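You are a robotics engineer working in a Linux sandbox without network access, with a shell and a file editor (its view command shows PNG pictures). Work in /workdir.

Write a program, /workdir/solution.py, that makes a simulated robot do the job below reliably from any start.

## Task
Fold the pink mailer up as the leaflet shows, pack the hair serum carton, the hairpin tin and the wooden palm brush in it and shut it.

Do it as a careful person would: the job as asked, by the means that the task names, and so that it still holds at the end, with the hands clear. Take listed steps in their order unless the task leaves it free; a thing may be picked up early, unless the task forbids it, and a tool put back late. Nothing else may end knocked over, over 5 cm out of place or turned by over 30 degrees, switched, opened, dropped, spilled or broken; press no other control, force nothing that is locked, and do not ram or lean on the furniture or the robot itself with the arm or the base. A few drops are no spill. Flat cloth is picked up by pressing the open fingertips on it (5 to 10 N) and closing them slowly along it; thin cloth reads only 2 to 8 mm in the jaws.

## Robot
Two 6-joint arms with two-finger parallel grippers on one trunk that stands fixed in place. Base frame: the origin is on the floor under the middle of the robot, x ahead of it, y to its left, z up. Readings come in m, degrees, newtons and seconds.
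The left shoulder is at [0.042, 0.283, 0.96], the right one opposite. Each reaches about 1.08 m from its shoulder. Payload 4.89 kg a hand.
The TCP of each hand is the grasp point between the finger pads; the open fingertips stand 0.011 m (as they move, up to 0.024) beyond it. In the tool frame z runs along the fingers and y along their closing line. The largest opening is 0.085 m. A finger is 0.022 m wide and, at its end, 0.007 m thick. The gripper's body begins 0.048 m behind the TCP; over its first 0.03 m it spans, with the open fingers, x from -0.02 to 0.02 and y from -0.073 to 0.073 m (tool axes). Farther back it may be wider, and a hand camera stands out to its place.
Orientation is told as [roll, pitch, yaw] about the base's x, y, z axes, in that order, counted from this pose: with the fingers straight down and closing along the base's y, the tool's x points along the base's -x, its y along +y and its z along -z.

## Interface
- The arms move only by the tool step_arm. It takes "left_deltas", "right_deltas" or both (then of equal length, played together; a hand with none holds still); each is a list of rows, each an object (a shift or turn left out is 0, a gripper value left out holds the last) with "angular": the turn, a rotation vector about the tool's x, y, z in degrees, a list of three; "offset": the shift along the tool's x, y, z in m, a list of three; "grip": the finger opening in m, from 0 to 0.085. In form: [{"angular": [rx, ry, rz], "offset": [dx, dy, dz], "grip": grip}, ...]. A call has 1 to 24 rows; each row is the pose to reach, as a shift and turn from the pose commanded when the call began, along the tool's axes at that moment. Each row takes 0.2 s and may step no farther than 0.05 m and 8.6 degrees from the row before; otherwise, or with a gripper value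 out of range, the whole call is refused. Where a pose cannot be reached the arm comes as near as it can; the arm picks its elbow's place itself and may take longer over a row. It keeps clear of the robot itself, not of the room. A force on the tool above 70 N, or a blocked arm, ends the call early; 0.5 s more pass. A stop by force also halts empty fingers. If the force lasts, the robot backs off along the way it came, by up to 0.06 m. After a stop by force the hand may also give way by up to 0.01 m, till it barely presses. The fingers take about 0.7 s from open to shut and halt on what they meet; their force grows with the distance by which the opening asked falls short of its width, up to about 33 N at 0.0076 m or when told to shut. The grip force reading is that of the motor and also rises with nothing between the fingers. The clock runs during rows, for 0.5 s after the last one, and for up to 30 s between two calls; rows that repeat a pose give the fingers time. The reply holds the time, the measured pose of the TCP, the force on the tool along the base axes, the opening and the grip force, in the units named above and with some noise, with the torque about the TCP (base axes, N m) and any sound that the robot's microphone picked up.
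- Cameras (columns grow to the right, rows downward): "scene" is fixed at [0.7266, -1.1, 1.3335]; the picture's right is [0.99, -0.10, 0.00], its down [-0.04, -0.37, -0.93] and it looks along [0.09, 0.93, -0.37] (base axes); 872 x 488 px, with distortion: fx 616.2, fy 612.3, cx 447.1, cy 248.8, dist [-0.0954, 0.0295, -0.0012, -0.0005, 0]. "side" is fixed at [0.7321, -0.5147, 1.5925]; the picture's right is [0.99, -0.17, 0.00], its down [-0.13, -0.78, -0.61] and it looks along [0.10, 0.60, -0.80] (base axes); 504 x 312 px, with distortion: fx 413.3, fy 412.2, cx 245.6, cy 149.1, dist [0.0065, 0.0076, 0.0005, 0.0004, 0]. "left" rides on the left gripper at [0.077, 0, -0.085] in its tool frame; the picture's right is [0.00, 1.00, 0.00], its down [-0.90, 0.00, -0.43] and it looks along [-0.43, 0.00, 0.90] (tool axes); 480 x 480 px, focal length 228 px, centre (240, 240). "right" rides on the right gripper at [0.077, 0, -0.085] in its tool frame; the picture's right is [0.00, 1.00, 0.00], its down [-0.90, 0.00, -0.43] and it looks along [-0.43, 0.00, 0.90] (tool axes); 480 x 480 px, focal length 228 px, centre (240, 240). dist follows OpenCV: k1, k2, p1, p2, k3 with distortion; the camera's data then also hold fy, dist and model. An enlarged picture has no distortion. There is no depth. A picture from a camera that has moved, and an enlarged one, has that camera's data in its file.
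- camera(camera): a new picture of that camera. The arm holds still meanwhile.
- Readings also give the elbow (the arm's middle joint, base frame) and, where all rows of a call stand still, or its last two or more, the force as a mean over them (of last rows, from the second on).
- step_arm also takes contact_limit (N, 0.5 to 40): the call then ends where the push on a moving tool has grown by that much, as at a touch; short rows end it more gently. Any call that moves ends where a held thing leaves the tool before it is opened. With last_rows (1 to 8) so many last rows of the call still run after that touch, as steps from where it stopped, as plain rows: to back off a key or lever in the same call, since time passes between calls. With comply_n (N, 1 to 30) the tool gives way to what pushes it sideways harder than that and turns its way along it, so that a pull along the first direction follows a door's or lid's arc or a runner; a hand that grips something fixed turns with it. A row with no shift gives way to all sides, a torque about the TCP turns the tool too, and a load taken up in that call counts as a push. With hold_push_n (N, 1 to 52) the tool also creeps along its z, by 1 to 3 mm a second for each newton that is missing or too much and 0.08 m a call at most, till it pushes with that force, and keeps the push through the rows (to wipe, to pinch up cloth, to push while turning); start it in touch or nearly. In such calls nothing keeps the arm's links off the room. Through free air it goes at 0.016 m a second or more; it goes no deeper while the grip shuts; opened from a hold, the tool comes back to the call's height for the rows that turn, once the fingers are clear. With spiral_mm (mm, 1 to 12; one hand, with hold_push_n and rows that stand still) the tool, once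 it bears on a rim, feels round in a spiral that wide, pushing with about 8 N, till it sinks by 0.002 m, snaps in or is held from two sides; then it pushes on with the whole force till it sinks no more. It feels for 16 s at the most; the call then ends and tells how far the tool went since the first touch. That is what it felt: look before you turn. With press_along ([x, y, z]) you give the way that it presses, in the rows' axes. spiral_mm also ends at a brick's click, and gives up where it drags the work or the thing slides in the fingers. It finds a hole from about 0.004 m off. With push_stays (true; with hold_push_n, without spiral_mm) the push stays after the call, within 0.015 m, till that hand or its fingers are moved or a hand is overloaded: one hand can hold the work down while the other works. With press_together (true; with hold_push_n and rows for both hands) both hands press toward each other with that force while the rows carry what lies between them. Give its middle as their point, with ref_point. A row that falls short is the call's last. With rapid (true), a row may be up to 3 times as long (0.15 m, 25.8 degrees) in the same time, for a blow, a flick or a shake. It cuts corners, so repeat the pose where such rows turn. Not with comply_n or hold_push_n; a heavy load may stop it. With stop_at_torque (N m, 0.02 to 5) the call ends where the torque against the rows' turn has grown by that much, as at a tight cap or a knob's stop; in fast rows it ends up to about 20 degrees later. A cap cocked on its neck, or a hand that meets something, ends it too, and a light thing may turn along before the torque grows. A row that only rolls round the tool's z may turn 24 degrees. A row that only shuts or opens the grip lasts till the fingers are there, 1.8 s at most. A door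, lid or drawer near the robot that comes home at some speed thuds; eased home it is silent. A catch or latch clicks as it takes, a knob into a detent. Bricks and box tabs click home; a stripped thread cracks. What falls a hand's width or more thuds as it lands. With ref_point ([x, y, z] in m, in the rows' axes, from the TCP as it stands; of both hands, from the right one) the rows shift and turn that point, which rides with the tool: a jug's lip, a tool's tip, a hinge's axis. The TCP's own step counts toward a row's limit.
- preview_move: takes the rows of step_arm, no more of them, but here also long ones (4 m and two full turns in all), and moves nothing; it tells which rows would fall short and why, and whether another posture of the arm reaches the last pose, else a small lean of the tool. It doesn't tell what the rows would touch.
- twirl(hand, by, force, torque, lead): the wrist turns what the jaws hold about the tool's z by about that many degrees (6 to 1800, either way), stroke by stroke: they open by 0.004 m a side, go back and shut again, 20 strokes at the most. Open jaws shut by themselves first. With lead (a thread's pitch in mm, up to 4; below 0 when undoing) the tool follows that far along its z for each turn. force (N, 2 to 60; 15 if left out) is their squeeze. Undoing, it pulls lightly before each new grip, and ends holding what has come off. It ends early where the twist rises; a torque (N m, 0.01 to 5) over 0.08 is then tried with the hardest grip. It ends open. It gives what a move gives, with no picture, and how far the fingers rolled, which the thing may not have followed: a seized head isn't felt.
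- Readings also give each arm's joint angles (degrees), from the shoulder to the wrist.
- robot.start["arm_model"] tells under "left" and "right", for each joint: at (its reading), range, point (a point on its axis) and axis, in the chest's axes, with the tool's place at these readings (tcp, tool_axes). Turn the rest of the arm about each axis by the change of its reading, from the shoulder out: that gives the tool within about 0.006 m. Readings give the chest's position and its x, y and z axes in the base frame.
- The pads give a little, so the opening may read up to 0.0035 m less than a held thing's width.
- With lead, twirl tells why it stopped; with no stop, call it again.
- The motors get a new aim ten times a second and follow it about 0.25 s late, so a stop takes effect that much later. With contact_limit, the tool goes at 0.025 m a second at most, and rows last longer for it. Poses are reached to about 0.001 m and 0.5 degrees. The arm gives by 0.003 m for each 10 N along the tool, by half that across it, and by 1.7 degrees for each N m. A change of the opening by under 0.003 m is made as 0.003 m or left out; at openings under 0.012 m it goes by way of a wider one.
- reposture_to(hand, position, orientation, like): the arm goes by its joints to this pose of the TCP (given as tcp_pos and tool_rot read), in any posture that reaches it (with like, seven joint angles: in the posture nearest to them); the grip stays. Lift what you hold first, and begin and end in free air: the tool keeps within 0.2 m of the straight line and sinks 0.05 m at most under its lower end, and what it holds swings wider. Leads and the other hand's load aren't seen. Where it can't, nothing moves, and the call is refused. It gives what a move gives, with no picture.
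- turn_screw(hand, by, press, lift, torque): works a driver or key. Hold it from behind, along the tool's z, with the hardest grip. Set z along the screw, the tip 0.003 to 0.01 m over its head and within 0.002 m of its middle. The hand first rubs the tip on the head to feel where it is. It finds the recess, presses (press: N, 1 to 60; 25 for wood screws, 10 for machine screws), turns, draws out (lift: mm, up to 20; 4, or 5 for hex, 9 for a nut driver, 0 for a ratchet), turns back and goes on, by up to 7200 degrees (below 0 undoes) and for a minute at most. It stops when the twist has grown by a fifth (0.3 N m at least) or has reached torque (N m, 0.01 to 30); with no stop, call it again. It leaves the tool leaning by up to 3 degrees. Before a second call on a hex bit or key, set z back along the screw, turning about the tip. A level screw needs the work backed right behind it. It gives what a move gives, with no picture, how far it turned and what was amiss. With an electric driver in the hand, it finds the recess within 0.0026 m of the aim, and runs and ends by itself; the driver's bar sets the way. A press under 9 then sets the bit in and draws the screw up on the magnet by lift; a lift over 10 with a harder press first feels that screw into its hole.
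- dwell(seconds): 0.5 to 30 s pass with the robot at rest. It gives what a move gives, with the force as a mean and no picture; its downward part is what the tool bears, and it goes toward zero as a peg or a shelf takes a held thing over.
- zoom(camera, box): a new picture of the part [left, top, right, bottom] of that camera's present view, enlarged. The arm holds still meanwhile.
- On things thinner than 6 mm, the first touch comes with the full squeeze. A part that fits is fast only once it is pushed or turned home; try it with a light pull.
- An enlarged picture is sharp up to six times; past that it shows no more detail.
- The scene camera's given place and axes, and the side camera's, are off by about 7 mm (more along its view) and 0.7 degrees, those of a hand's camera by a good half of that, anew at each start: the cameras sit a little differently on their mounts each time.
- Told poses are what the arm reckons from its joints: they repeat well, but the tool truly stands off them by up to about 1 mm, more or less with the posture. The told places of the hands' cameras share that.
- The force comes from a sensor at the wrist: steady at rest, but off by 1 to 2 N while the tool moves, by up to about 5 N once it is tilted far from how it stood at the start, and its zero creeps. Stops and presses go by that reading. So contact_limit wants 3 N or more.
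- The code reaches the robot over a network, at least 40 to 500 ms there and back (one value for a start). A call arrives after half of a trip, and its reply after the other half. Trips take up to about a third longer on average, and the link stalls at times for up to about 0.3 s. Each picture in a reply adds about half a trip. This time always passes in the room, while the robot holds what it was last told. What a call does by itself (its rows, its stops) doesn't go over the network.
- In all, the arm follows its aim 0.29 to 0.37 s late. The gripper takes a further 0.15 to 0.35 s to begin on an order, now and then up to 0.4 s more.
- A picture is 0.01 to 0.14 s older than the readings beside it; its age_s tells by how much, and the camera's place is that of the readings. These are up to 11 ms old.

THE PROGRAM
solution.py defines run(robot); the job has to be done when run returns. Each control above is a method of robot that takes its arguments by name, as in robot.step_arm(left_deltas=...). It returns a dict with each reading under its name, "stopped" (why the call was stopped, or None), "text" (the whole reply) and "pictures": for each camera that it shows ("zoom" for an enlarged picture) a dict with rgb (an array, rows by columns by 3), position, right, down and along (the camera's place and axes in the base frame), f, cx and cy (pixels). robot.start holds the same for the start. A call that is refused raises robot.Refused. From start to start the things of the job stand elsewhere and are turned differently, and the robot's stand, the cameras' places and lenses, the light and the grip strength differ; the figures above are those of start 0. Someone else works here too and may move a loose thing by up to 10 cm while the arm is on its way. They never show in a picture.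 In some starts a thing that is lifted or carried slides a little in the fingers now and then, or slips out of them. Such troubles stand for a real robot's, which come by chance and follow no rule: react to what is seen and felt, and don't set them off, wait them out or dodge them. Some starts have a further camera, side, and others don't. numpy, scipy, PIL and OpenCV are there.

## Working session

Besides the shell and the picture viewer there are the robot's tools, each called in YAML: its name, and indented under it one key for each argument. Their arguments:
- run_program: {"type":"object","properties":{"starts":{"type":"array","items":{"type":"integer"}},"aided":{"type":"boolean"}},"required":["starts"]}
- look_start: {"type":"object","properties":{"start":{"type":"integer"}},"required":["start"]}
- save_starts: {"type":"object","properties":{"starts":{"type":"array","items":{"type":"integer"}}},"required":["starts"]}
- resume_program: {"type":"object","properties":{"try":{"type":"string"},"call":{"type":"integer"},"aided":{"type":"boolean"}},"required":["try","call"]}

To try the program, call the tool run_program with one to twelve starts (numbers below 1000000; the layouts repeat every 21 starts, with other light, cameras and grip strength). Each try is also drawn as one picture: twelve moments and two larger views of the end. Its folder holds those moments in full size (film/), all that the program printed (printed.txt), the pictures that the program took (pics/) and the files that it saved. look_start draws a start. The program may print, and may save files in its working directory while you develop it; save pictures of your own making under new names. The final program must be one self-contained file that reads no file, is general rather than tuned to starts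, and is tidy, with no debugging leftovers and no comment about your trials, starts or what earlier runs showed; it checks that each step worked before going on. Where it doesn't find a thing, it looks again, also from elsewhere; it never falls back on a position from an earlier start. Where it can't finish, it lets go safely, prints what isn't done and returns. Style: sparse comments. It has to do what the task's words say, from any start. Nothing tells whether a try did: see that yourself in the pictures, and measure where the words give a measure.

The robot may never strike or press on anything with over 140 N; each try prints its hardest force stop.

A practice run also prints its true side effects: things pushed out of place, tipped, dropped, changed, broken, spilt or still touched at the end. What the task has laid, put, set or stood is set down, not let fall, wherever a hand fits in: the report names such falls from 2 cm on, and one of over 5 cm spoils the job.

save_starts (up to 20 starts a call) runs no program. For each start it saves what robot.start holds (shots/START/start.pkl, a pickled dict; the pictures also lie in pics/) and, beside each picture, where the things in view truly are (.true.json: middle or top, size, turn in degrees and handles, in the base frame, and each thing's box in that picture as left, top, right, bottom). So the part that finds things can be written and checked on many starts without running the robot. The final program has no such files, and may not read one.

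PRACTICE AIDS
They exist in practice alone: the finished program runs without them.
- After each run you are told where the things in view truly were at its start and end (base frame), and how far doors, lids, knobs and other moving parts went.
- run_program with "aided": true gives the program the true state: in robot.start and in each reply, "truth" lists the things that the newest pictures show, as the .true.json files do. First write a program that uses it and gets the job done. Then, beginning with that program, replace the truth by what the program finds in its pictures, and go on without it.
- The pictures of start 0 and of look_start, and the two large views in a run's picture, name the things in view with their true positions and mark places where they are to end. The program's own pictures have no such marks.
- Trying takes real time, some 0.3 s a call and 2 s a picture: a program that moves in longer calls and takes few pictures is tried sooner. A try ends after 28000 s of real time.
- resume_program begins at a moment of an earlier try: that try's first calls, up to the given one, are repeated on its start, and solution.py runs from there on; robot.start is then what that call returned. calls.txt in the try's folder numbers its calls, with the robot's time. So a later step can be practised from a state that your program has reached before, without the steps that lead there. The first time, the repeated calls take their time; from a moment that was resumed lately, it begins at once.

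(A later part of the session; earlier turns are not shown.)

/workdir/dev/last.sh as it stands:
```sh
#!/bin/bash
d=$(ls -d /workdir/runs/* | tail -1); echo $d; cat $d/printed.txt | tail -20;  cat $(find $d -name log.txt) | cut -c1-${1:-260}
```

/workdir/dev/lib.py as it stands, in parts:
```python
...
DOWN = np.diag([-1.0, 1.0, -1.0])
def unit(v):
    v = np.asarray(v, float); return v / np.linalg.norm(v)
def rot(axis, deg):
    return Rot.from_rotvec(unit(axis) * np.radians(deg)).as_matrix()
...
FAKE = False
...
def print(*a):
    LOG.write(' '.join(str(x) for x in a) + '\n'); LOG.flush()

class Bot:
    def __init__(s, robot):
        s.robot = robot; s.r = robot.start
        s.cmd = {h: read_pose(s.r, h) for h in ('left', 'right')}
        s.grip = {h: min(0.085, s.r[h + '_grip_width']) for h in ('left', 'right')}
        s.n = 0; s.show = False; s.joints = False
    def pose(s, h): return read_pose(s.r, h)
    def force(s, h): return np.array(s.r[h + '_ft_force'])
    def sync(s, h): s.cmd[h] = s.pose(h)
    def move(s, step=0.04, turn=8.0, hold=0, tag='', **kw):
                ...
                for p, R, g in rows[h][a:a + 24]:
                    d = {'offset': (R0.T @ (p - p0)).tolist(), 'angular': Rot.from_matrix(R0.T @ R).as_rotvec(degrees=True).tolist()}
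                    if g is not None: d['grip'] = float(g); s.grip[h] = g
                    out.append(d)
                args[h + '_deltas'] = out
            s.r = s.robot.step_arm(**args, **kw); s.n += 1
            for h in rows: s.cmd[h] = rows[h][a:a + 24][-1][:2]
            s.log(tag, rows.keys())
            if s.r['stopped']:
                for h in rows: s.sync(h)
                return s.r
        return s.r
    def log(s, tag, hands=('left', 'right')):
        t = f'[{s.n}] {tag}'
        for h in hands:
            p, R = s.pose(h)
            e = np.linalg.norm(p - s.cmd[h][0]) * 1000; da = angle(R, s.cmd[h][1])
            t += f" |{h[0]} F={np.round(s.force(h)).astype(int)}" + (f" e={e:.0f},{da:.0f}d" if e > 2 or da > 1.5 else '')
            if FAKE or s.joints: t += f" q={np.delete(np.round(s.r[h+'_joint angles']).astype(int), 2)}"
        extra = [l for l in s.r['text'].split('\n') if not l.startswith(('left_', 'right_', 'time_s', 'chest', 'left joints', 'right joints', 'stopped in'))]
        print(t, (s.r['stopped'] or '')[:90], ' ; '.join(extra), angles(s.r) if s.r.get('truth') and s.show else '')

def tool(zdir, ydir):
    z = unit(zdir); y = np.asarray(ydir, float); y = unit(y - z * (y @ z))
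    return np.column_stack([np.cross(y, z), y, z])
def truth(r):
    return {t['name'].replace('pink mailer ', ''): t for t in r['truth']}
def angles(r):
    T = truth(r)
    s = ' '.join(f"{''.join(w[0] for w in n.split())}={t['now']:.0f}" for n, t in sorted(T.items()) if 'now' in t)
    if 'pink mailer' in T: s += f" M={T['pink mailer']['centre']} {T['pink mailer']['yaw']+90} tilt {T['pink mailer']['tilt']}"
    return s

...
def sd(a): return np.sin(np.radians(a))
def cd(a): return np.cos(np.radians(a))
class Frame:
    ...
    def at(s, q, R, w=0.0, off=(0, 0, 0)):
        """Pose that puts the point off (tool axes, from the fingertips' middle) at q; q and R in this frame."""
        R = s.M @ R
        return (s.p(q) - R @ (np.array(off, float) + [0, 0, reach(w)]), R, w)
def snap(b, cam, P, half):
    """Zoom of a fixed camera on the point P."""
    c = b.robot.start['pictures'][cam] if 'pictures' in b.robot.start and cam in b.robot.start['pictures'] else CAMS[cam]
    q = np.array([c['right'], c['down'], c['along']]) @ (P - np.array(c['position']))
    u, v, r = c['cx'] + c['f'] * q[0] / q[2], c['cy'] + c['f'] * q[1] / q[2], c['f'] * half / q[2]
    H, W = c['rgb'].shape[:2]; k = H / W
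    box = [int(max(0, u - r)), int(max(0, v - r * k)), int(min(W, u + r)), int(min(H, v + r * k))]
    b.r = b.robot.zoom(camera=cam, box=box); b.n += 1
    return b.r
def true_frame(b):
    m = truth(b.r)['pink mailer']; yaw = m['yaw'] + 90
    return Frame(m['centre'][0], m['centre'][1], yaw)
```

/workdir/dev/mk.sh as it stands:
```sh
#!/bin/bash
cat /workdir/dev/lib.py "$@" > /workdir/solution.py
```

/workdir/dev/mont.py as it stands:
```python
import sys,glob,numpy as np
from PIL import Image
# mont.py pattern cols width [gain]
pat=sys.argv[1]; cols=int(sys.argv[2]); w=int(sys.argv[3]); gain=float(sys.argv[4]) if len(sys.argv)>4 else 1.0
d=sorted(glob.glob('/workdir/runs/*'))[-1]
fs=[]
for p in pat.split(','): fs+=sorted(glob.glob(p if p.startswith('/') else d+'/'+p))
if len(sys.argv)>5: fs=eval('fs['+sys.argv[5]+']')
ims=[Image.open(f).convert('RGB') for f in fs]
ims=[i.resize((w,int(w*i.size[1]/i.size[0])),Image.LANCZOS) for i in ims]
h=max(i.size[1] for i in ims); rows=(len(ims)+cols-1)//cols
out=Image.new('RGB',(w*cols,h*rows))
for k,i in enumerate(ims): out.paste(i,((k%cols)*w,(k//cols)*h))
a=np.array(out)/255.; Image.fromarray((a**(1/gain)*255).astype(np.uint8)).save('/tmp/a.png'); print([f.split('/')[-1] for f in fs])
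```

View /tmp/a.png

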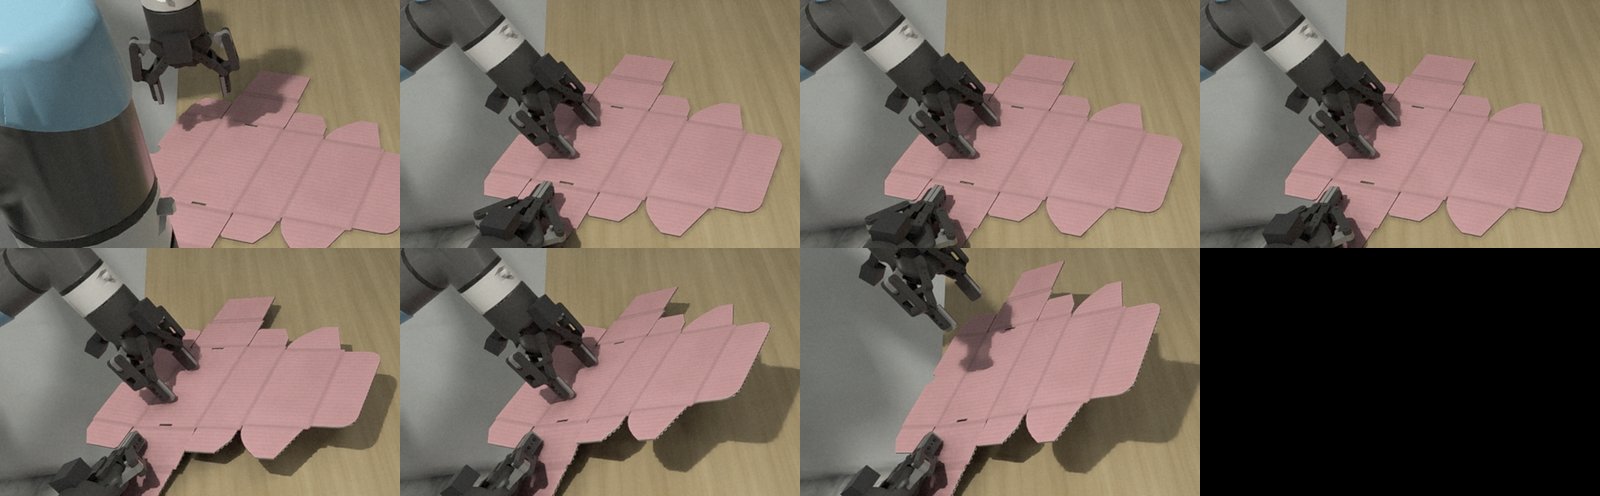

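```bash
cd /workdir && python3 - <<'E'
s=open('dev/lib.py').read()
s=s.replace("""                for h in rows: s.sync(h)
                return s.r""","""                for h in rows: s.sync(h)
                if 'contact_limit' not in kw: raise Abort(tag)
                return s.r""")
s=s.replace("class Bot:","class Abort(Exception): pass\nclass Bot:")
s=s.replace("def snap(","""def press_pose(F, q, n, R, w=0.0):
    \"\"\"Fingertips' middle over q, their leading corner just on the plane through q that faces -n.\"\"\"
    n = np.asarray(n, float)
    return F.at(np.asarray(q, float) - n * (0.011 * abs(R[:, 0] @ n) + (0.007 + w / 2) * abs(R[:, 1] @ n)), R, w)
def run(robot):
    b = Bot(robot)
    try: main(b)
    except Abort as e: print('ABORT', e)
def look(b, F, tag, half=0.25, z=0.03, cam='side'):
    if FAKE: return F
    snap(b, cam, F.p(0.02, 0, z), half); print('  #', b.n, tag, angles(b.r))
    if 'pink mailer' not in truth(b.r): return F
    G = true_frame(b)
    if abs((G.yaw - F.yaw + 180) % 360 - 180) > 90: G = Frame(G.c[0], G.c[1], G.yaw + 180)
    return G
def snap(""")
s=s.replace("""        print(t, (s.r['stopped']""","""        if FAKE or s.verbose or s.r['stopped'] or extra or ' e=' in t or tag.endswith('!'): print(t, (s.r['stopped']""")
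s=s.replace("s.joints = False","s.joints = False; s.verbose = False")
open('dev/lib.py','w').write(s)
E
cat > dev/e5.py <<'E'

def slide(b, h, F, G):
    w = 0.05
    b.move(**{h: [F.at((0.02, 0, 0.06), DOWN, w), F.at((0.02, 0, 0.008), DOWN, w)]}, tag='over')
    b.move(**{h: F.at((0.02, 0, 0.0), DOWN, w)}, step=0.003, hold=2, tag='press')
    b.move(**{h: G.at((0.02, 0, 0.0), DOWN, w)}, step=0.012, turn=5, hold=2, tag='drag!')
    b.move(**{h: G.at((0.02, 0, 0.08), DOWN, w)}, tag='up')

def front_pose(F, th, r=0.05, v=-0.04):
    e = np.array([-cd(th), 0, sd(th)]); n = np.array([sd(th), 0, cd(th)])
    R = rot(X, np.interp(th, [60, 155], [0, 25])) @ rot(Y, np.interp(th, [90, 155], [-55, -15])) @ DOWN
    return press_pose(F, np.array([-0.0515, v, 0.0015]) + r * e - 0.0015 * n, n, R)

def back_pose(F, th, r=0.052, v=-0.074):
    e = np.array([cd(th), 0, sd(th)]); n = np.array([-sd(th), 0, cd(th)])
    z = unit(Y + np.interp(th, [0, 45], [0.0, 0.3]) * n - 0.15 * e)
    return press_pose(F, np.array([0.0515, v, 0.0015]) + r * e - 0.0015 * n, n, tool(z, np.cross(z, -n)))

def front_wall(b, F):
    G = Frame(0.59 + 0.12 * cd(F.yaw) - 0.04 * sd(F.yaw), 0.19, F.yaw)
    slide(b, 'left', F, G)
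    F = look(b, G, 'slid')
    RH = rot(X, -35) @ DOWN
    hold = lambda z: press_pose(F, (0.032, 0.04, z), -Z, RH)
    b.move(left=[hold(0.06), hold(0.008)], tag='holder')
    b.move(left=hold(-0.005), step=0.003, hold=2, tag='press!')
    p, R, _ = front_pose(F, 0); out = -F.M[:, 0]
    b.move(right=[(p + 0.05 * out + [0, 0, 0.1], R, 0.0), (p + 0.05 * out - [0, 0, 0.02], R), (p - [0, 0, 0.02], R)], tag='under')
    b.move(right=[front_pose(F, t) for t in range(0, 91, 5)], hold=2, step=0.01, tag='90!')
    b.move(right=[front_pose(F, t) for t in range(95, 156, 5)], hold=2, step=0.01, tag='155!')
    look(b, F, 'at 155')
    b.move(right=[front_pose(F, t) for t in range(150, 59, -10)], tag='back')
    p, R, _ = front_pose(F, 60)
    b.move(right=[(p + [-0.05, -0.05, 0.08], R), (np.array([0.5, -0.1, 0.92]), rot(Y, -45) @ DOWN)], tag='away')
    b.move(left=hold(0.12), step=0.02, tag='up')
    return look(b, F, 'front up')

def pinch_pose(F, v, z=0.045, w=0.0, lean=0):
    return F.at((-0.0515, v, z), rot(X, lean) @ rot(Z, 90 * PIN) @ DOWN, 0.0)[:2] + (w,)

def carry(b, h, F, goals, v):
    b.move(**{h: [pinch_pose(F, v, 0.1, 0.04), pinch_pose(F, v, 0.045, 0.04)]}, tag='astride')
    b.move(**{h: pinch_pose(F, v)}, hold=4, tag='pinch!')
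    b.move(**{h: [pinch_pose(G, v, 0.046) for G in goals]}, step=0.015, turn=5, hold=1, tag='carry!')
    G = goals[-1]
    b.move(**{h: pinch_pose(G, v, 0.045, 0.04)}, hold=2, tag='open')
    b.move(**{h: pinch_pose(G, v, 0.13, 0.04)}, tag='up')
PIN = 1

def back_wall(b, F):
    hold = lambda z, lean: press_pose(F, (-0.02, 0, z), -Z, rot(Y, -lean) @ DOWN, 0.07)[:2] + (0.07,)
    hold = lambda z, lean: F.at((-0.022, 0, z), rot(Y, -lean) @ DOWN, 0.07, (0.011, 0, 0))
    b.move(left=[F.at((-0.01, 0, 0.12), DOWN, 0.07), hold(0.008, 0), hold(0.008, 30)], tag='holder')
    b.move(left=hold(-0.005, 30), step=0.003, hold=2, tag='press!')
    p, R, _ = back_pose(F, 0)
    b.move(right=[(p + [-0.09, 0, 0.06], R), (p + [-0.08, 0, -0.02], R), (p + [0, 0, -0.02], R), (p, R)], step=0.03, tag='under')
    a = 0
    for th in (45, 90, 125, 155):
        b.move(right=[back_pose(F, t) for t in np.arange(a + 5, th + 1, 5)], hold=2, tag=f'fold {th}!'); a = th
        look(b, F, f'at {th}')
    b.move(right=[back_pose(F, t) for t in np.arange(a - 5, 59, -5)], hold=2, tag='back')
    look(b, F, 'released')
    b.move(left=[hold(0.01, 30), hold(0.01, 0), hold(0.15, 0)], step=0.02, tag='up')
    return look(b, F, 'free')

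def main(b):
    F = front_wall(b, true_frame(b))
    G = Frame(0.675, 0.28, -90)
    carry(b, 'left', F, [Frame(0.72, 0.28, F.yaw), Frame(0.70, 0.28, -45), G], 0.03)
    F = look(b, G, 'turned')
    if abs(F.yaw + 90) > 5: raise Abort('yaw')
    F = back_wall(b, F)
E
dev/mk.sh dev/e5.py && python3 dev/fake.py 9 | awk '{print}' | cut -c1-110
```

```text
[1] over |l F=[0 0 0] q=[  9  52  71 123  90   0]   
[2] press |l F=[0 0 0] q=[  9  53  71 123  90   0]   
[3] drag! |l F=[0 0 0] q=[  8  45  85 131  90  -1]   
[4] up |l F=[0 0 0] q=[  8  39  83 122  90  -1]   
[5] holder |l F=[0 0 0] q=[ -7  47  84 120  57 -19]   
[6] press! |l F=[0 0 0] q=[ -7  49  84 122  57 -19]   
[7] under |r F=[0 0 0] q=[ 51  67  79 181 135  45]   
[8] 90! |r F=[0 0 0] q=[ 47  59  81 183 129  44]   
[9] 155! |r F=[0 0 0] q=[ 30  53  79 160  81  45]   
[10] back |r F=[0 0 0] q=[ 50  60  81 177 134  43]   
[11] away |r F=[0 0 0] q=[ 31  17 133 191 112  23]   
[12] up |l F=[0 0 0] q=[ -7  39  81 108  57 -19]   
[13] astride |l F=[0 0 0] q=[  5  33  99 132  90  86]   
[14] pinch! |l F=[0 0 0] q=[  5  33  99 132  90  86]   
[15] carry! |l F=[0 0 0] q=[ -4  35  96 131  90  -4]   
[16] carry! |l F=[0 0 0] q=[ -4  35  96 131  90  -4]   
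[17] open |l F=[0 0 0] q=[ -4  35  97 131  90  -4]   
[18] up |l F=[0 0 0] q=[ -4  28  93 121  90  -4]   
[19] holder |l F=[0 0 0] q=[ -13   37  104  134   61 -105]   
[20] press! |l F=[0 0 0] q=[ -13   39  104  136   61 -105]   
[21] under |r F=[0 0 0] q=[ 51  88  64 242 133   0]   
[22] fold 45! |r F=[0 0 0] q=[ 48  85  69 251 120 -48]   
[23] fold 90! |r F=[0 0 0] q=[ 50  74  77 231 123 -82]   
[24] fold 125! |r F=[0 0 0] q=[  54   73   71  211  133 -107]   
[25] fold 155! |r F=[0 0 0] q=[  57   77   59  194  143 -127]   
[26] back |r F=[0 0 0] q=[ 48  81  74 246 120 -60]   
[27] up |l F=[0 0 0] q=[ -1  24  96 120  90 -90]   
```

run_program:
  starts: [9]
  aided: true

```text
start 9: the program ran to its end; ended at 29 s after 10 calls; force stops 1, the hardest at 70 N; side effects: gift box is still touched; gift box front is still touched; picture: runs/013_start9/film.png
truly, at the start (base frame, m): pink mailer middle [0.776, 0.173, 0.741], turned -99.0 degrees; hair serum carton middle [0.838, -0.153, 0.757], turned -85.0 degrees; pink mailer inside top [0.78, 0.172, 0.743], turned -99.0 degrees; hairpin tin middle [0.754, -0.167, 0.756], turned -78.0 degrees; wooden palm brush middle [0.922, -0.14, 0.757], turned -75.0 degrees; pink mailer left front ear middle [0.712, 0.302, 0.741], turned to -0.0 degrees (shut 90.0, open 0.0); pink mailer front wall middle [0.691, 0.187, 0.741], turned to 0.0 degrees (shut 90.0, open 0.0); pink mailer left outer wall middle [0.798, 0.304, 0.741], turned to -0.0 degrees (shut 90.0, open 0.0); goods board middle [0.838, -0.153, 0.744], turned -81.0 degrees; pink mailer left wall top middle [0.804, 0.341, 0.741], turned to -0.0 degrees (shut 90.0, open 0.0); pink mailer left inner wall middle [0.81, 0.378, 0.741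], turned to -0.0 degrees (shut 90.0, open 0.0); pink mailer left back ear middle [0.878, 0.275, 0.741], turned to 0.0 degrees (shut 90.0, open 0.0); pink mailer back wall middle [0.861, 0.158, 0.741], turned to -0.0 degrees (shut 90.0, open 0.0); pink mailer right inner wall middle [0.742, -0.032, 0.741], turned to -0.0 degrees (shut 90.0, open 0.0); pink mailer right front ear middle [0.673, 0.07, 0.741], turned to -0.0 degrees (shut 90.0, open 0.0); hair towel middle [0.989, -0.393, 0.758], its own corners [[0.944, -0.27, 0.744], [1.063, -0.308, 0.743], [1.13, -0.418, 0.743], [0.932, -0.479, 0.743]], 34% lying open
truly, at the end (base frame, m): pink mailer middle [0.755, 0.177, 0.741], turned -95.0 degrees; hair serum carton middle [0.838, -0.153, 0.757], turned -85.0 degrees; pink mailer inside top [0.759, 0.176, 0.743], turned -95.0 degrees; hairpin tin middle [0.754, -0.167, 0.756], turned -78.0 degrees; wooden palm brush middle [0.922, -0.14, 0.757], turned -75.0 degrees; pink mailer front wall middle [0.728, 0.179, 0.766], turned to 135.2 degrees (shut 90.0, open 0.0); pink mailer right front ear middle [0.716, 0.062, 0.766], turned to -2.7 degrees (shut 90.0, open 0.0); pink mailer back wall middle [0.841, 0.169, 0.742], turned to 0.1 degrees (shut 90.0, open 0.0); pink mailer left front ear middle [0.736, 0.296, 0.766], turned to -2.7 degrees (shut 90.0, open 0.0); pink mailer left outer wall middle [0.766, 0.309, 0.742], turned to 0.1 degrees (shut 90.0, open 0.0); pink mailer left back ear middle [0.849, 0.287, 0.742], turned to 0.8 degrees (shut 90.0, open 0.0); pink mailer right outer wall middle [0.744, 0.044, 0.742], turned to 0.3 degrees (shut 90.0, open 0.0); pink mailer left wall top middle [0.769, 0.347, 0.742], turned to -0.1 degrees (shut 90.0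, open 0.0); pink mailer right wall top middle [0.74, 0.006, 0.742], turned to -0.1 degrees (shut 90.0, open 0.0); pink mailer right back ear middle [0.829, 0.052, 0.742], turned to 0.4 degrees (shut 90.0, open 0.0); pink mailer lid middle [0.925, 0.162, 0.742], turned to -0.1 degrees (shut 90.0, open 0.0)
truly, parts that move: pink mailer left front ear turns from 90 (shut) to 0 (open) degrees: -0 at the start, -3 to -0 on the way, -2.7 at the end; pink mailer front wall turns from 90 (shut) to 0 (open) degrees: 0 at the start, 0 to 135.2 on the way, 135.2 at the end; pink mailer left outer wall turns from 90 (shut) to 0 (open) degrees: -0 at the start, -0 to 0.8 on the way, 0.1 at the end; pink mailer left wall top turns from 90 (shut) to 0 (open) degrees: -0 at the start, -0.1 to -0 on the way, -0.1 at the end; pink mailer left inner wall turns from 90 (shut) to 0 (open) degrees: -0 at the start, -0 to -0 on the way, -0 at the end; pink mailer left back ear turns from 90 (shut) to 0 (open) degrees: 0 at the start, 0 to 0.8 on the way, 0.8 at the end; pink mailer back wall turns from 90 (shut) to 0 (open) degrees: -0 at the start, -0 to 4 on the way, 0.1 at the end; pink mailer right inner wall turns from 90 (shut) to 0 (open) degrees: -0 at the start, -0 to -0 on the way, -0 at the end
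```

```bash
cd /workdir && dev/last.sh 200; python3 dev/mont.py 'pics/*zoom.png' 4 400 1.3
```

```text
/workdir/runs/013_start9
[2] press |l F=[-2  1  6] e=3,0d   
[3] drag! |l F=[2 0 7] e=3,0d   
  # 5 slid bw=-0 fw=0 lbe=0 lfe=0 low=0 lwt=0 l=0 rbe=0 rfe=0 row=0 rwt=-0 M=[0.744, 0.181, 0.742] -9.0 tilt 0
[7] press! |l F=[-3 -1 12] e=6,0d   
[8] under |r F=[-38  -3  -1] e=14,1d   
[9] 90! |r F=[-6  0 -2]   
[10] 155! |r F=[-2  0  4] e=10,3d stopped in row 14 (left hand): the force on the tool passed its limit at 70 N (the reading stops so far: 1, the hardest at 70 N 
ABORT 155!
['006_zoom.png']
```

View /tmp/a.png

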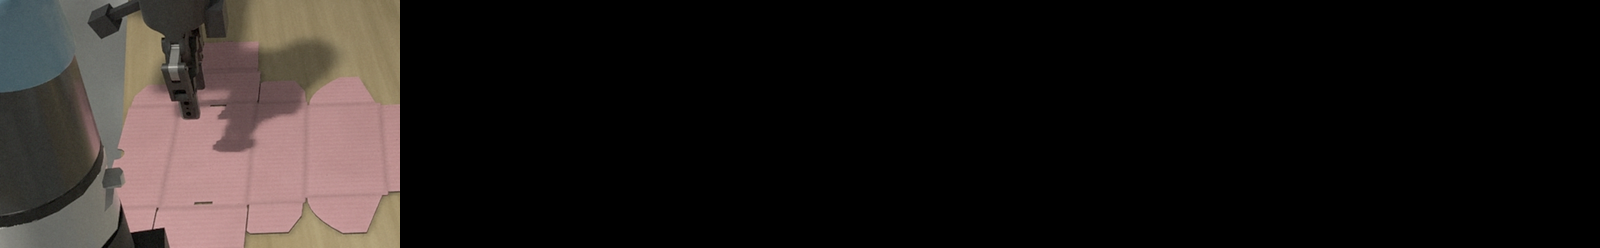

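```bash
cd /workdir && python3 - <<'E'
s=open('dev/e5.py').read()
i=s.index('def slide'); j=s.index('def back_pose'); k=s.index('def front_wall'); l=s.index('def pinch_pose')
new='''
def catch_edge(b, h, F, edge, out, R, w, L, force=6, top=55):
    """Sets the fingers' side against a flat panel's edge and carries the edge up along its arc."""
    edge = np.array(edge, float); out = np.array(out, float)
    at = lambda d, z: press_pose(F, edge + out * d + [0, 0, z], -out, R, w)
    b.move(**{h: [at(0.006, 0.05), at(0.006, 0.008)]}, tag='by edge')
    b.move(**{h: at(0.006, -0.002)}, step=0.004, hold=2, tag='table')
    z0 = b.pose(h)[0][2] - at(0, 0)[0][2] if not FAKE else 0
    b.move(**{h: at(0.005, z0 - 0.0002)}, hold=2)
    f0 = b.force(h); d = 0.005
    while d > -0.008:
        d -= 0.0015; b.move(**{h: at(d, z0 - 0.0002)}, hold=2)
        f = (b.force(h) - f0) @ F.M @ out
        if f > force: break
    print(f'  edge z0={z0*1000:.1f} d={d*1000:.1f} f={f:.1f}', b.force(h))
    b.move(**{h: [at(d * (1 - t / top) - L * (1 - cd(t)), z0 + 0.92 * L * sd(t)) for t in (4, 8, 12, 16, 20, 25, 30, 38, 46, top)]}, hold=1, step=0.01, tag='lift!')

def front_pose(F, th, r=0.05, v=-0.04):
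    e = np.array([-cd(th), 0, sd(th)]); n = np.array([sd(th), 0, cd(th)])
    R = rot(X, np.interp(th, [90, 155], [0, 25])) @ rot(Y, np.interp(th, [90, 110], [-2, -15])) @ DOWN
    return press_pose(F, np.array([-0.0515, v, 0.0015]) + r * e - 0.0015 * n, n, R)

def front_wall(b, F):
    hold = lambda z: F.at((0.04, 0.02, z), DOWN, 0.085)
    b.move(left=[hold(0.06), hold(0.008)], tag='holder')
    b.move(left=hold(-0.007), step=0.003, hold=2, tag='press!')
    catch_edge(b, 'right', F, (-0.12, -0.04, 0), -X, rot(Y, 0.5) @ DOWN, 0.0, 0.0685)
    b.move(right=[front_pose(F, t) for t in range(90, 156, 5)], hold=2, step=0.01, tag='155!')
    look(b, F, 'at 155')
    b.move(right=[front_pose(F, t) for t in range(150, 79, -10)], tag='back')
    p, R, _ = front_pose(F, 75)
    b.move(right=[(p + [-0.03, -0.03, 0.08], R), (np.array([0.5, -0.1, 0.92]), rot(Y, -45) @ DOWN)], tag='away')
    b.move(left=hold(0.12), step=0.02, tag='up')
    return look(b, F, 'front up')

'''
open('dev/e6.py','w').write(new+s[j:k]+s[l:])
E
dev/mk.sh dev/e6.py && python3 dev/fake.py 9 | grep -E 'GAP|UNREACH|TABLE|SING' | cut -c1-110
```

```text
[3] by edge |r F=[0 0 0] q=[ 35  57  61 117  90  44]  GAP -0.019 w2-w3  
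[4] table |r F=[0 0 0] q=[ 35  57  61 118  90  44]  GAP -0.018 w2-w2  
[5]  |r F=[0 0 0] q=[ 35  57  61 118  90  44]  GAP -0.019 w2-w3  
[6]  |r F=[0 0 0] q=[ 35  57  60 117  90  44]  GAP -0.019 w2-w3  
[7]  |r F=[0 0 0] q=[ 35  58  60 117  90  44]  GAP -0.020 w2-w3  
[8]  |r F=[0 0 0] q=[ 35  58  60 117  90  44]  GAP -0.020 w2-w3  
[9]  |r F=[0 0 0] q=[ 35  58  60 117  90  44]  GAP -0.021 w2-w3  
[10]  |r F=[0 0 0] q=[ 35  58  59 117  90  44]  GAP -0.022 w2-w3  
[11]  |r F=[0 0 0] q=[ 35  58  59 117  90  44]  GAP -0.022 w2-w3  
[12]  |r F=[0 0 0] q=[ 35  58  59 117  90  44]  GAP -0.023 w2-w3  
[13]  |r F=[0 0 0] q=[ 35  58  59 117  90  44]  GAP -0.023 w2-w3  
[14]  |r F=[0 0 0] q=[ 35  58  58 116  90  44]  GAP -0.023 w2-w3  
[15] lift! |r F=[0 0 0] q=[ 34  57  53 110  90  43]  GAP -0.026 w2-w3  
[16] 155! |r F=[0 0 0] q=[ 27  57  71 154  80  41]  GAP -0.025 w2-w3  
[17] back |r F=[0 0 0] q=[ 33  59  50 110  91  42]  GAP -0.025 w2-w3  
[18] away |r F=[0 0 0] q=[ 31  17 133 191 112  23]  GAP -0.014 w2-w3  
```

run_program:
  starts: [9]
  aided: true

```text
start 9: the program ran to its end; ended at 59 s after 28 calls; force stops 0; side effects: none; picture: runs/014_start9/film.png
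truly, at the start (base frame, m): pink mailer middle [0.776, 0.173, 0.741], turned -99.0 degrees; hair serum carton middle [0.838, -0.153, 0.757], turned -85.0 degrees; pink mailer inside top [0.78, 0.172, 0.743], turned -99.0 degrees; hairpin tin middle [0.754, -0.167, 0.756], turned -78.0 degrees; wooden palm brush middle [0.922, -0.14, 0.757], turned -75.0 degrees; pink mailer left front ear middle [0.712, 0.302, 0.741], turned to -0.0 degrees (shut 90.0, open 0.0); pink mailer front wall middle [0.691, 0.187, 0.741], turned to 0.0 degrees (shut 90.0, open 0.0); pink mailer left outer wall middle [0.798, 0.304, 0.741], turned to -0.0 degrees (shut 90.0, open 0.0); goods board middle [0.838, -0.153, 0.744], turned -81.0 degrees; pink mailer left wall top middle [0.804, 0.341, 0.741], turned to -0.0 degrees (shut 90.0, open 0.0); pink mailer left inner wall middle [0.81, 0.378, 0.741], turned to -0.0 degrees (shut 90.0, open 0.0); pink mailer left back ear middle [0.878, 0.275, 0.741], turned to 0.0 degrees (shut 90.0, open 0.0); pink mailer back wall middle [0.861, 0.158, 0.741], turned to -0.0 degrees (shut 90.0, open 0.0); pink mailer right inner wall middle [0.742, -0.032, 0.741], turned to -0.0 degrees (shut 90.0, open 0.0); pink mailer right front ear middle [0.673, 0.07, 0.741], turned to -0.0 degrees (shut 90.0, open 0.0); hair towel middle [0.989, -0.393, 0.758], its own corners [[0.944, -0.27, 0.744], [1.063, -0.308, 0.743], [1.13, -0.418, 0.743], [0.932, -0.479, 0.743]], 34% lying open
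truly, at the end (base frame, m): pink mailer middle [0.776, 0.173, 0.742], turned -99.0 degrees; hair serum carton middle [0.838, -0.153, 0.757], turned -85.0 degrees; pink mailer inside top [0.78, 0.172, 0.743], turned -99.0 degrees; hairpin tin middle [0.754, -0.167, 0.756], turned -78.0 degrees; wooden palm brush middle [0.922, -0.14, 0.757], turned -75.0 degrees; pink mailer left front ear middle [0.712, 0.303, 0.742], turned to 0.0 degrees (shut 90.0, open 0.0); pink mailer left outer wall middle [0.798, 0.304, 0.742], turned to 0.0 degrees (shut 90.0, open 0.0); pink mailer left wall top middle [0.804, 0.341, 0.742], turned to -0.0 degrees (shut 90.0, open 0.0); pink mailer left inner wall middle [0.81, 0.378, 0.742], turned to -0.0 degrees (shut 90.0, open 0.0); pink mailer front wall middle [0.692, 0.187, 0.742], turned to -0.0 degrees (shut 90.0, open 0.0); pink mailer left back ear middle [0.879, 0.275, 0.742], turned to 0.0 degrees (shut 90.0, open 0.0); pink mailer back wall middle [0.861, 0.159, 0.742], turned to 0.0 degrees (shut 90.0, open 0.0); pink mailer right front ear middle [0.674, 0.07, 0.742], turned to -0.0 degrees (shut 90.0, open 0.0); pink mailer left lid wing middle [0.962, 0.256, 0.742], turned to 0.0 degrees (shut 90.0, open 0.0); pink mailer right outer wall middle [0.754, 0.041, 0.742], turned to 0.0 degrees (shut 90.0, open 0.0); pink mailer lid middle [0.944, 0.145, 0.742], turned to -0.0 degrees (shut 90.0, open 0.0)
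truly, parts that move: pink mailer left front ear turns from 90 (shut) to 0 (open) degrees: -0 at the start, -0 to -0 on the way, 0 at the end; pink mailer front wall turns from 90 (shut) to 0 (open) degrees: 0 at the start, 0 to 0 on the way, -0 at the end; pink mailer left outer wall turns from 90 (shut) to 0 (open) degrees: -0 at the start, -0 to -0 on the way, 0 at the end; pink mailer left wall top turns from 90 (shut) to 0 (open) degrees: -0 at the start, -0 to -0 on the way, -0 at the end; pink mailer left inner wall turns from 90 (shut) to 0 (open) degrees: -0 at the start, -0 to -0 on the way, -0 at the end; pink mailer left back ear turns from 90 (shut) to 0 (open) degrees: 0 at the start, 0 to 0 on the way, 0 at the end; pink mailer back wall turns from 90 (shut) to 0 (open) degrees: -0 at the start, -0 to -0 on the way, 0 at the end; pink mailer right inner wall turns from 90 (shut) to 0 (open) degrees: -0 at the start, -0 to -0 on the way, -0 at the end
```

```bash
cd /workdir && dev/last.sh 200; python3 dev/mont.py 'pics/*zoom.png' 4 400 1.3
```

```text
/workdir/runs/014_start9
[2] press! |l F=[-7  2 20] e=10,0d   
[3] by edge |r F=[-1  0  0] e=49,1d  right hand out of reach, approached as far as the arm can: row 13 (row 13: the arm would meet the other arm; short by 0.015 m and 0.0 degrees) 
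[4] table |r F=[0 0 0] e=49,0d   
[5]  |r F=[ 0 -1  0] e=49,0d   
[6]  |r F=[ 0 -1  0] e=49,0d   
[7]  |r F=[0 0 0] e=49,0d   
[8]  |r F=[ 0 -1  0] e=49,0d   
[9]  |r F=[ 0 -1  0] e=50,0d   
[10]  |r F=[ 0 -1  0] e=50,0d   
[11]  |r F=[0 0 0] e=50,0d   
[12]  |r F=[ 0 -1  0] e=50,0d   
[13]  |r F=[ 0 -1  0] e=50,0d   
[14]  |r F=[ 0 -1  0] e=51,0d   
  edge z0=45.0 d=-8.5 f=0.0 [-0.2 -0.6  0. ]
[15] lift! |r F=[ 0 -1  0] e=36,0d  right hand out of reach, approached as far as the arm can: row 5 (row 5: the arm would meet the other arm; short by 0.004 m and 0.0 degrees) 
[16] 155! |r F=[ 0 -1  0] e=144,29d  right hand out of reach, approached as far as the arm can: row 1 (row 1: the arm would meet the other arm; short by 0.01 m and 0.0 degrees) 
  # 17 at 155 bw=0 fw=-0 lbe=0 lfe=0 llw=0 low=0 lwt=-0 l=-0 rbe=0 rfe=-0 row=0 M=[0.776, 0.173, 0.741] -9.0 tilt 0
[18] back |r F=[ 0 -1  0] e=86,3d  right hand out of reach, approached as far as the arm can: row 1 (row 1: the arm would meet the other arm; short by 0.005 m and 2.0 degrees) 
[19] away |r F=[-2  0 -1] e=86,3d   
  # 21 front up bw=0 fw=-0 lbe=0 lfe=0 llw=0 low=0 lwt=-0 l=-0 rbe=0 rfe=-0 row=0 M=[0.776, 0.173, 0.742] -9.0 tilt 0
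[23] pinch! |l F=[0 0 0]   
[24] carry! |l F=[0 0 0]   
[25] carry! |l F=[0 0 0]   
  # 28 turned bw=0 fw=-0 lbe=0 lfe=0 liw=-0 llw=0 low=0 lwt=-0 l=-0 rfe=-0 row=0 M=[0.776, 0.173, 0.742] -9.0 tilt 0
ABORT yaw
['023_zoom.png', '028_zoom.png', '038_zoom.png']
```

View /tmp/a.png

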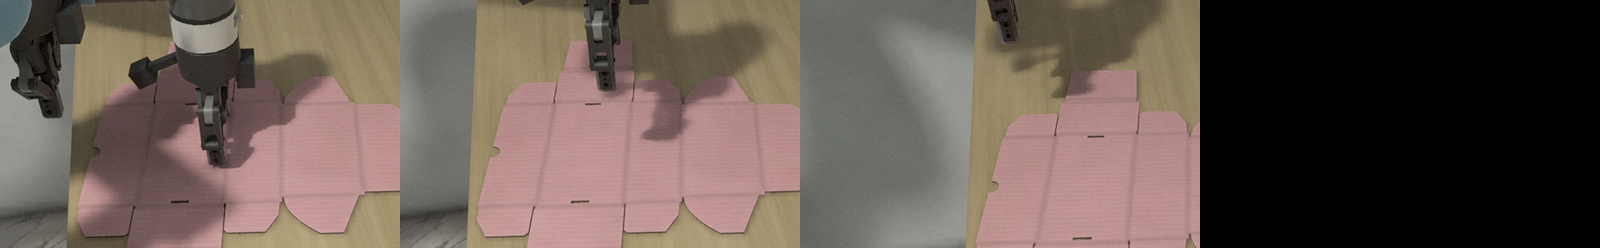

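```bash
cd /workdir && python3 - <<'E'
s=open('dev/e6.py').read()
s=s.replace("hold = lambda z: F.at((0.04, 0.02, z), DOWN, 0.085)","hold = lambda z: press_pose(F, (0.08, -0.01, z), -Z, rot(X, -45) @ rot(Z, 90) @ DOWN, 0.07)")
open('dev/e6.py','w').write(s)
s=open('dev/lib.py').read()
s=s.replace("""            if s.r['stopped']:""","""            if 'out of reach' in s.r['text']: raise Abort(tag)
            if s.r['stopped']:""")
open('dev/lib.py','w').write(s)
E
cat > dev/chk.sh <<'E'
#!/bin/bash
cd /workdir; dev/mk.sh "$@" && python3 dev/fake.py ${S:-9} | grep -E 'GAP|UNREACH|TABLE|SING|ABORT' | cut -c1-110 | uniq -f 10 | head -${N:-20}
E
chmod +x dev/chk.sh; dev/chk.sh dev/e6.py
```

```text
(no output)
```

run_program:
  starts: [9]
  aided: true

```text
start 9: the program ran to its end; ended at 41 s after 17 calls; force stops 0; side effects: none; picture: runs/015_start9/film.png
truly, at the start (base frame, m): pink mailer middle [0.776, 0.173, 0.741], turned -99.0 degrees; hair serum carton middle [0.838, -0.153, 0.757], turned -85.0 degrees; pink mailer inside top [0.78, 0.172, 0.743], turned -99.0 degrees; hairpin tin middle [0.754, -0.167, 0.756], turned -78.0 degrees; wooden palm brush middle [0.922, -0.14, 0.757], turned -75.0 degrees; pink mailer left front ear middle [0.712, 0.302, 0.741], turned to -0.0 degrees (shut 90.0, open 0.0); pink mailer front wall middle [0.691, 0.187, 0.741], turned to 0.0 degrees (shut 90.0, open 0.0); pink mailer left outer wall middle [0.798, 0.304, 0.741], turned to -0.0 degrees (shut 90.0, open 0.0); goods board middle [0.838, -0.153, 0.744], turned -81.0 degrees; pink mailer left wall top middle [0.804, 0.341, 0.741], turned to -0.0 degrees (shut 90.0, open 0.0); pink mailer left inner wall middle [0.81, 0.378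, 0.741], turned to -0.0 degrees (shut 90.0, open 0.0); pink mailer left back ear middle [0.878, 0.275, 0.741], turned to 0.0 degrees (shut 90.0, open 0.0); pink mailer back wall middle [0.861, 0.158, 0.741], turned to -0.0 degrees (shut 90.0, open 0.0); pink mailer right inner wall middle [0.742, -0.032, 0.741], turned to -0.0 degrees (shut 90.0, open 0.0); pink mailer right front ear middle [0.673, 0.07, 0.741], turned to -0.0 degrees (shut 90.0, open 0.0); hair towel middle [0.989, -0.393, 0.758], its own corners [[0.944, -0.27, 0.744], [1.063, -0.308, 0.743], [1.13, -0.418, 0.743], [0.932, -0.479, 0.743]], 34% lying open
truly, at the end (base frame, m): pink mailer middle [0.782, 0.173, 0.742], turned -99.0 degrees; hair serum carton middle [0.838, -0.153, 0.757], turned -85.0 degrees; pink mailer inside top [0.786, 0.172, 0.743], turned -99.0 degrees; hairpin tin middle [0.754, -0.167, 0.756], turned -78.0 degrees; wooden palm brush middle [0.922, -0.14, 0.757], turned -75.0 degrees; pink mailer back wall middle [0.867, 0.16, 0.742], turned to -0.0 degrees (shut 90.0, open 0.0); pink mailer lid middle [0.95, 0.147, 0.742], turned to 0.2 degrees (shut 90.0, open 0.0); pink mailer right back ear middle [0.848, 0.044, 0.742], turned to 0.1 degrees (shut 90.0, open 0.0); pink mailer left back ear middle [0.883, 0.276, 0.742], turned to 0.1 degrees (shut 90.0, open 0.0); pink mailer right lid wing middle [0.933, 0.036, 0.742], turned to 0.1 degrees (shut 90.0, open 0.0); pink mailer left lid wing middle [0.967, 0.258, 0.742], turned to 0.1 degrees (shut 90.0, open 0.0); pink mailer right outer wall middle [0.762, 0.041, 0.742], turned to 0.1 degrees (shut 90.0, open 0.0); pink mailer left outer wall middle [0.802, 0.304, 0.742], turned to 0.0 degrees (shut 90.0, open 0.0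); pink mailer front wall middle [0.697, 0.186, 0.742], turned to -0.0 degrees (shut 90.0, open 0.0); pink mailer tuck flap middle [1.03, 0.135, 0.742], turned to -0.0 degrees (shut 90.0, open 0.0); pink mailer right wall top middle [0.756, 0.004, 0.742], turned to -0.0 degrees (shut 90.0, open 0.0)
truly, parts that move: pink mailer left front ear turns from 90 (shut) to 0 (open) degrees: -0 at the start, -0 to -0 on the way, -0 at the end; pink mailer front wall turns from 90 (shut) to 0 (open) degrees: 0 at the start, 0 to 0 on the way, -0 at the end; pink mailer left outer wall turns from 90 (shut) to 0 (open) degrees: -0 at the start, -0 to 0.1 on the way, 0 at the end; pink mailer left wall top turns from 90 (shut) to 0 (open) degrees: -0 at the start, -0 to -0 on the way, -0 at the end; pink mailer left inner wall turns from 90 (shut) to 0 (open) degrees: -0 at the start, -0 to -0 on the way, -0 at the end; pink mailer left back ear turns from 90 (shut) to 0 (open) degrees: 0 at the start, 0 to 0.1 on the way, 0.1 at the end; pink mailer back wall turns from 90 (shut) to 0 (open) degrees: -0 at the start, -0 to -0 on the way, -0 at the end; pink mailer right inner wall turns from 90 (shut) to 0 (open) degrees: -0 at the start, -0 to -0 on the way, -0 at the end
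```

```bash
cd /workdir && dev/last.sh 200; python3 dev/mont.py 'pics/*zoom.png' 4 400 1.3
```

```text
/workdir/runs/015_start9
[2] press! |l F=[-3 -3 18] e=9,1d   
[4] table |r F=[ 0 -1  4] e=2,0d   
[10]  |r F=[-6  1  3] e=2,0d   
[11]  |r F=[-8  1  3] e=3,1d   
  edge z0=0.0 d=-4.0 f=7.0 [-8.4  0.6  3.4]
[12] lift! |r F=[0 0 0]   
[13] 155! |r F=[-2  0  1]   
  # 14 at 155 bw=-0 fw=-0 lbe=0 llw=0 low=0 l=0 rbe=0 rfe=-0 rlw=0 row=0 rwt=-0 M=[0.783, 0.172, 0.741] -9.0 tilt 0
[17] up |l F=[ 2 -1 -2] e=76,0d stopped in row 3 (left hand): the held thing left the tool; the commanded pose is now the   
ABORT up
['019_zoom.png']
```

View /tmp/a.png

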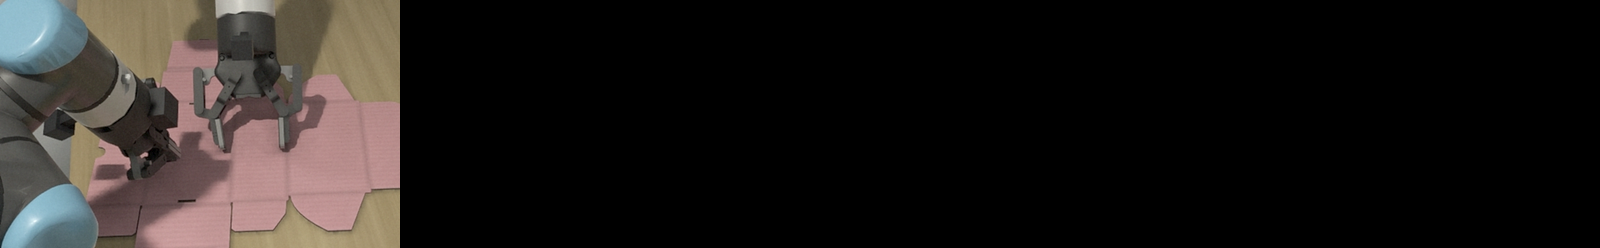

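```bash
cd /workdir && python3 - <<'E'
s=open('dev/lib.py').read()
s=s.replace("""                if 'contact_limit' not in kw: raise Abort(tag)""","""                if 'held thing left' in s.r['stopped'] and not s.carrying:
                    k = a + int(s.r['stopped'].split('row ')[1].split()[0]) - 1
                    return s.move(step, turn, 0, tag, **{h: [w if w[2] is not None else w[:2] for w in rows[h][k:]] for h in rows}, **kw)
                if 'contact_limit' not in kw: raise Abort(tag)""")
s=s.replace("s.verbose = False","s.verbose = False; s.carrying = False")
s=s.replace("or ' e=' in t or tag.endswith('!')","or tag.endswith('!')")
open('dev/lib.py','w').write(s)
E
cat > dev/e7.py <<'E'

def main(b):
    F = true_frame(b)
    hold = lambda z: press_pose(F, (0.08, -0.01, z), -Z, rot(X, -45) @ rot(Z, 90) @ DOWN, 0.07)
    b.move(left=[hold(0.06), hold(0.008)], tag='holder')
    b.move(left=hold(-0.012), step=0.003, hold=2, tag='press!')
    h = 'right'; L = 0.0685
    def trial(name, R, w, off, force, rows, zt=-0.0002):
        F = true_frame(b)
        at = lambda d, z: F.at((-0.12 - d, -0.04, z), R, w, off)
        b.move(right=[at(0.006, 0.02), at(0.006, 0.008)])
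        b.move(right=at(0.006, -0.002), step=0.004, hold=2)
        z0 = b.pose(h)[0][2] - at(0, 0)[0][2] if not FAKE else 0
        b.move(right=at(0.003, z0 + zt), hold=2)
        f0 = b.force(h); d = 0.003; f = 0
        while d > -0.012:
            d -= 0.001 if f > force - 4 else 0.002; b.move(right=at(d, z0 + zt), hold=2)
            f = (b.force(h) - f0) @ F.M @ -X
            if f > force: break
        e = F.M.T @ (b.pose(h)[0] - at(0, 0)[0]) * 1000
        b.move(right=[at(d - L * (1 - cd(t)), z0 + 0.92 * L * sd(t)) for t in np.linspace(0, 8, rows + 1)[1:]], hold=2, step=0.01)
        e2 = F.M.T @ (b.pose(h)[0] - at(0, 0)[0]) * 1000
        if not FAKE: print(f'{name} F{force} n{rows}: z0={z0*1000:.1f} d={d*1000:.1f} f={f:.1f} at {np.round(e[[0,2]],1)} -> {np.round(e2[[0,2]],1)} f={(b.force(h) - f0) @ F.M @ -X:.1f} ang={truth(b.r)["front wall"]["now"]}')
        b.move(right=at(0.008, 0.012), hold=1)
    for tilt in (0.5, -2):
        for force, rows in ((4, 2), (8, 2), (8, 8), (13, 2)):
            R = rot(Y, tilt) @ DOWN
            trial(f'side{tilt}', R, 0.0, (-0.011, 0, 0), force, rows)
    b.move(right=F.at((-0.13, -0.04, 0.05), DOWN, 0.0))
    b.move(right=F.at((-0.09, -0.04, 0.05), rot(Z, -90) @ DOWN, 0.085))
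    for tilt in (-4, -10):
        for force, rows in ((4, 2), (8, 2), (8, 8), (13, 2)):
            R = rot(Y, tilt) @ rot(Z, -90) @ DOWN
            trial(f'pad{tilt}', R, 0.085, (0, -0.0425, 0), force, rows)
E
dev/chk.sh dev/e7.py
```

```text
(no output)
```

run_program:
  starts: [9]
  aided: true

```text
start 9: the program ran to its end; ended at 277 s after 154 calls; force stops 0; side effects: gift box is still touched; gift box back is still touched; picture: runs/016_start9/film.png
truly, at the start (base frame, m): pink mailer middle [0.776, 0.173, 0.741], turned -99.0 degrees; hair serum carton middle [0.838, -0.153, 0.757], turned -85.0 degrees; pink mailer inside top [0.78, 0.172, 0.743], turned -99.0 degrees; hairpin tin middle [0.754, -0.167, 0.756], turned -78.0 degrees; wooden palm brush middle [0.922, -0.14, 0.757], turned -75.0 degrees; pink mailer left front ear middle [0.712, 0.302, 0.741], turned to -0.0 degrees (shut 90.0, open 0.0); pink mailer front wall middle [0.691, 0.187, 0.741], turned to 0.0 degrees (shut 90.0, open 0.0); pink mailer left outer wall middle [0.798, 0.304, 0.741], turned to -0.0 degrees (shut 90.0, open 0.0); goods board middle [0.838, -0.153, 0.744], turned -81.0 degrees; pink mailer left wall top middle [0.804, 0.341, 0.741], turned to -0.0 degrees (shut 90.0, open 0.0); pink mailer left inner wall middle [0.81, 0.378, 0.741], turned to -0.0 degrees (shut 90.0, open 0.0); pink mailer left back ear middle [0.878, 0.275, 0.741], turned to 0.0 degrees (shut 90.0, open 0.0); pink mailer back wall middle [0.861, 0.158, 0.741], turned to -0.0 degrees (shut 90.0, open 0.0); pink mailer right inner wall middle [0.742, -0.032, 0.741], turned to -0.0 degrees (shut 90.0, open 0.0); pink mailer right front ear middle [0.673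, 0.07, 0.741], turned to -0.0 degrees (shut 90.0, open 0.0); hair towel middle [0.989, -0.393, 0.758], its own corners [[0.944, -0.27, 0.744], [1.063, -0.308, 0.743], [1.13, -0.418, 0.743], [0.932, -0.479, 0.743]], 34% lying open
truly, at the end (base frame, m): pink mailer middle [0.784, 0.173, 0.741], turned -99.0 degrees; hair serum carton middle [0.838, -0.153, 0.757], turned -85.0 degrees; pink mailer inside top [0.788, 0.172, 0.743], turned -99.0 degrees; hairpin tin middle [0.754, -0.167, 0.756], turned -78.0 degrees; wooden palm brush middle [0.922, -0.14, 0.757], turned -75.0 degrees; pink mailer back wall middle [0.869, 0.16, 0.741], turned to -0.0 degrees (shut 90.0, open 0.0); pink mailer front wall middle [0.699, 0.186, 0.742], turned to 0.2 degrees (shut 90.0, open 0.0); pink mailer right front ear middle [0.682, 0.069, 0.742], turned to -0.0 degrees (shut 90.0, open 0.0); pink mailer lid middle [0.952, 0.147, 0.741], turned to 0.1 degrees (shut 90.0, open 0.0); pink mailer left back ear middle [0.885, 0.276, 0.742], turned to 0.1 degrees (shut 90.0, open 0.0); pink mailer right back ear middle [0.85, 0.044, 0.742], turned to 0.2 degrees (shut 90.0, open 0.0); pink mailer right outer wall middle [0.764, 0.041, 0.742], turned to 0.0 degrees (shut 90.0, open 0.0); pink mailer left lid wing middle [0.969, 0.258, 0.742], turned to 0.1 degrees (shut 90.0, open 0.0); pink mailer right lid wing middle [0.935, 0.036, 0.742], turned to 0.1 degrees (shut 90.0, open 0.0); pink mailer left outer wall middle [0.804, 0.304, 0.742], turned to 0.0 degrees (shut 90.0, open 0.0); pink mailer left front ear middle [0.718, 0.302, 0.742], turned to -0.0 degrees (shut 90.0, open 0.0)
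truly, parts that move: pink mailer left front ear turns from 90 (shut) to 0 (open) degrees: -0 at the start, -0 to -0 on the way, -0 at the end; pink mailer front wall turns from 90 (shut) to 0 (open) degrees: 0 at the start, 0 to 6.3 on the way, 0.2 at the end; pink mailer left outer wall turns from 90 (shut) to 0 (open) degrees: -0 at the start, -0 to -0 on the way, 0 at the end; pink mailer left wall top turns from 90 (shut) to 0 (open) degrees: -0 at the start, -0 to -0 on the way, -0 at the end; pink mailer left inner wall turns from 90 (shut) to 0 (open) degrees: -0 at the start, -0 to -0 on the way, -0 at the end; pink mailer left back ear turns from 90 (shut) to 0 (open) degrees: 0 at the start, 0 to 0.1 on the way, 0.1 at the end; pink mailer back wall turns from 90 (shut) to 0 (open) degrees: -0 at the start, -0 to 0.8 on the way, -0 at the end; pink mailer right inner wall turns from 90 (shut) to 0 (open) degrees: -0 at the start, -0 to -0 on the way, -0 at the end
```

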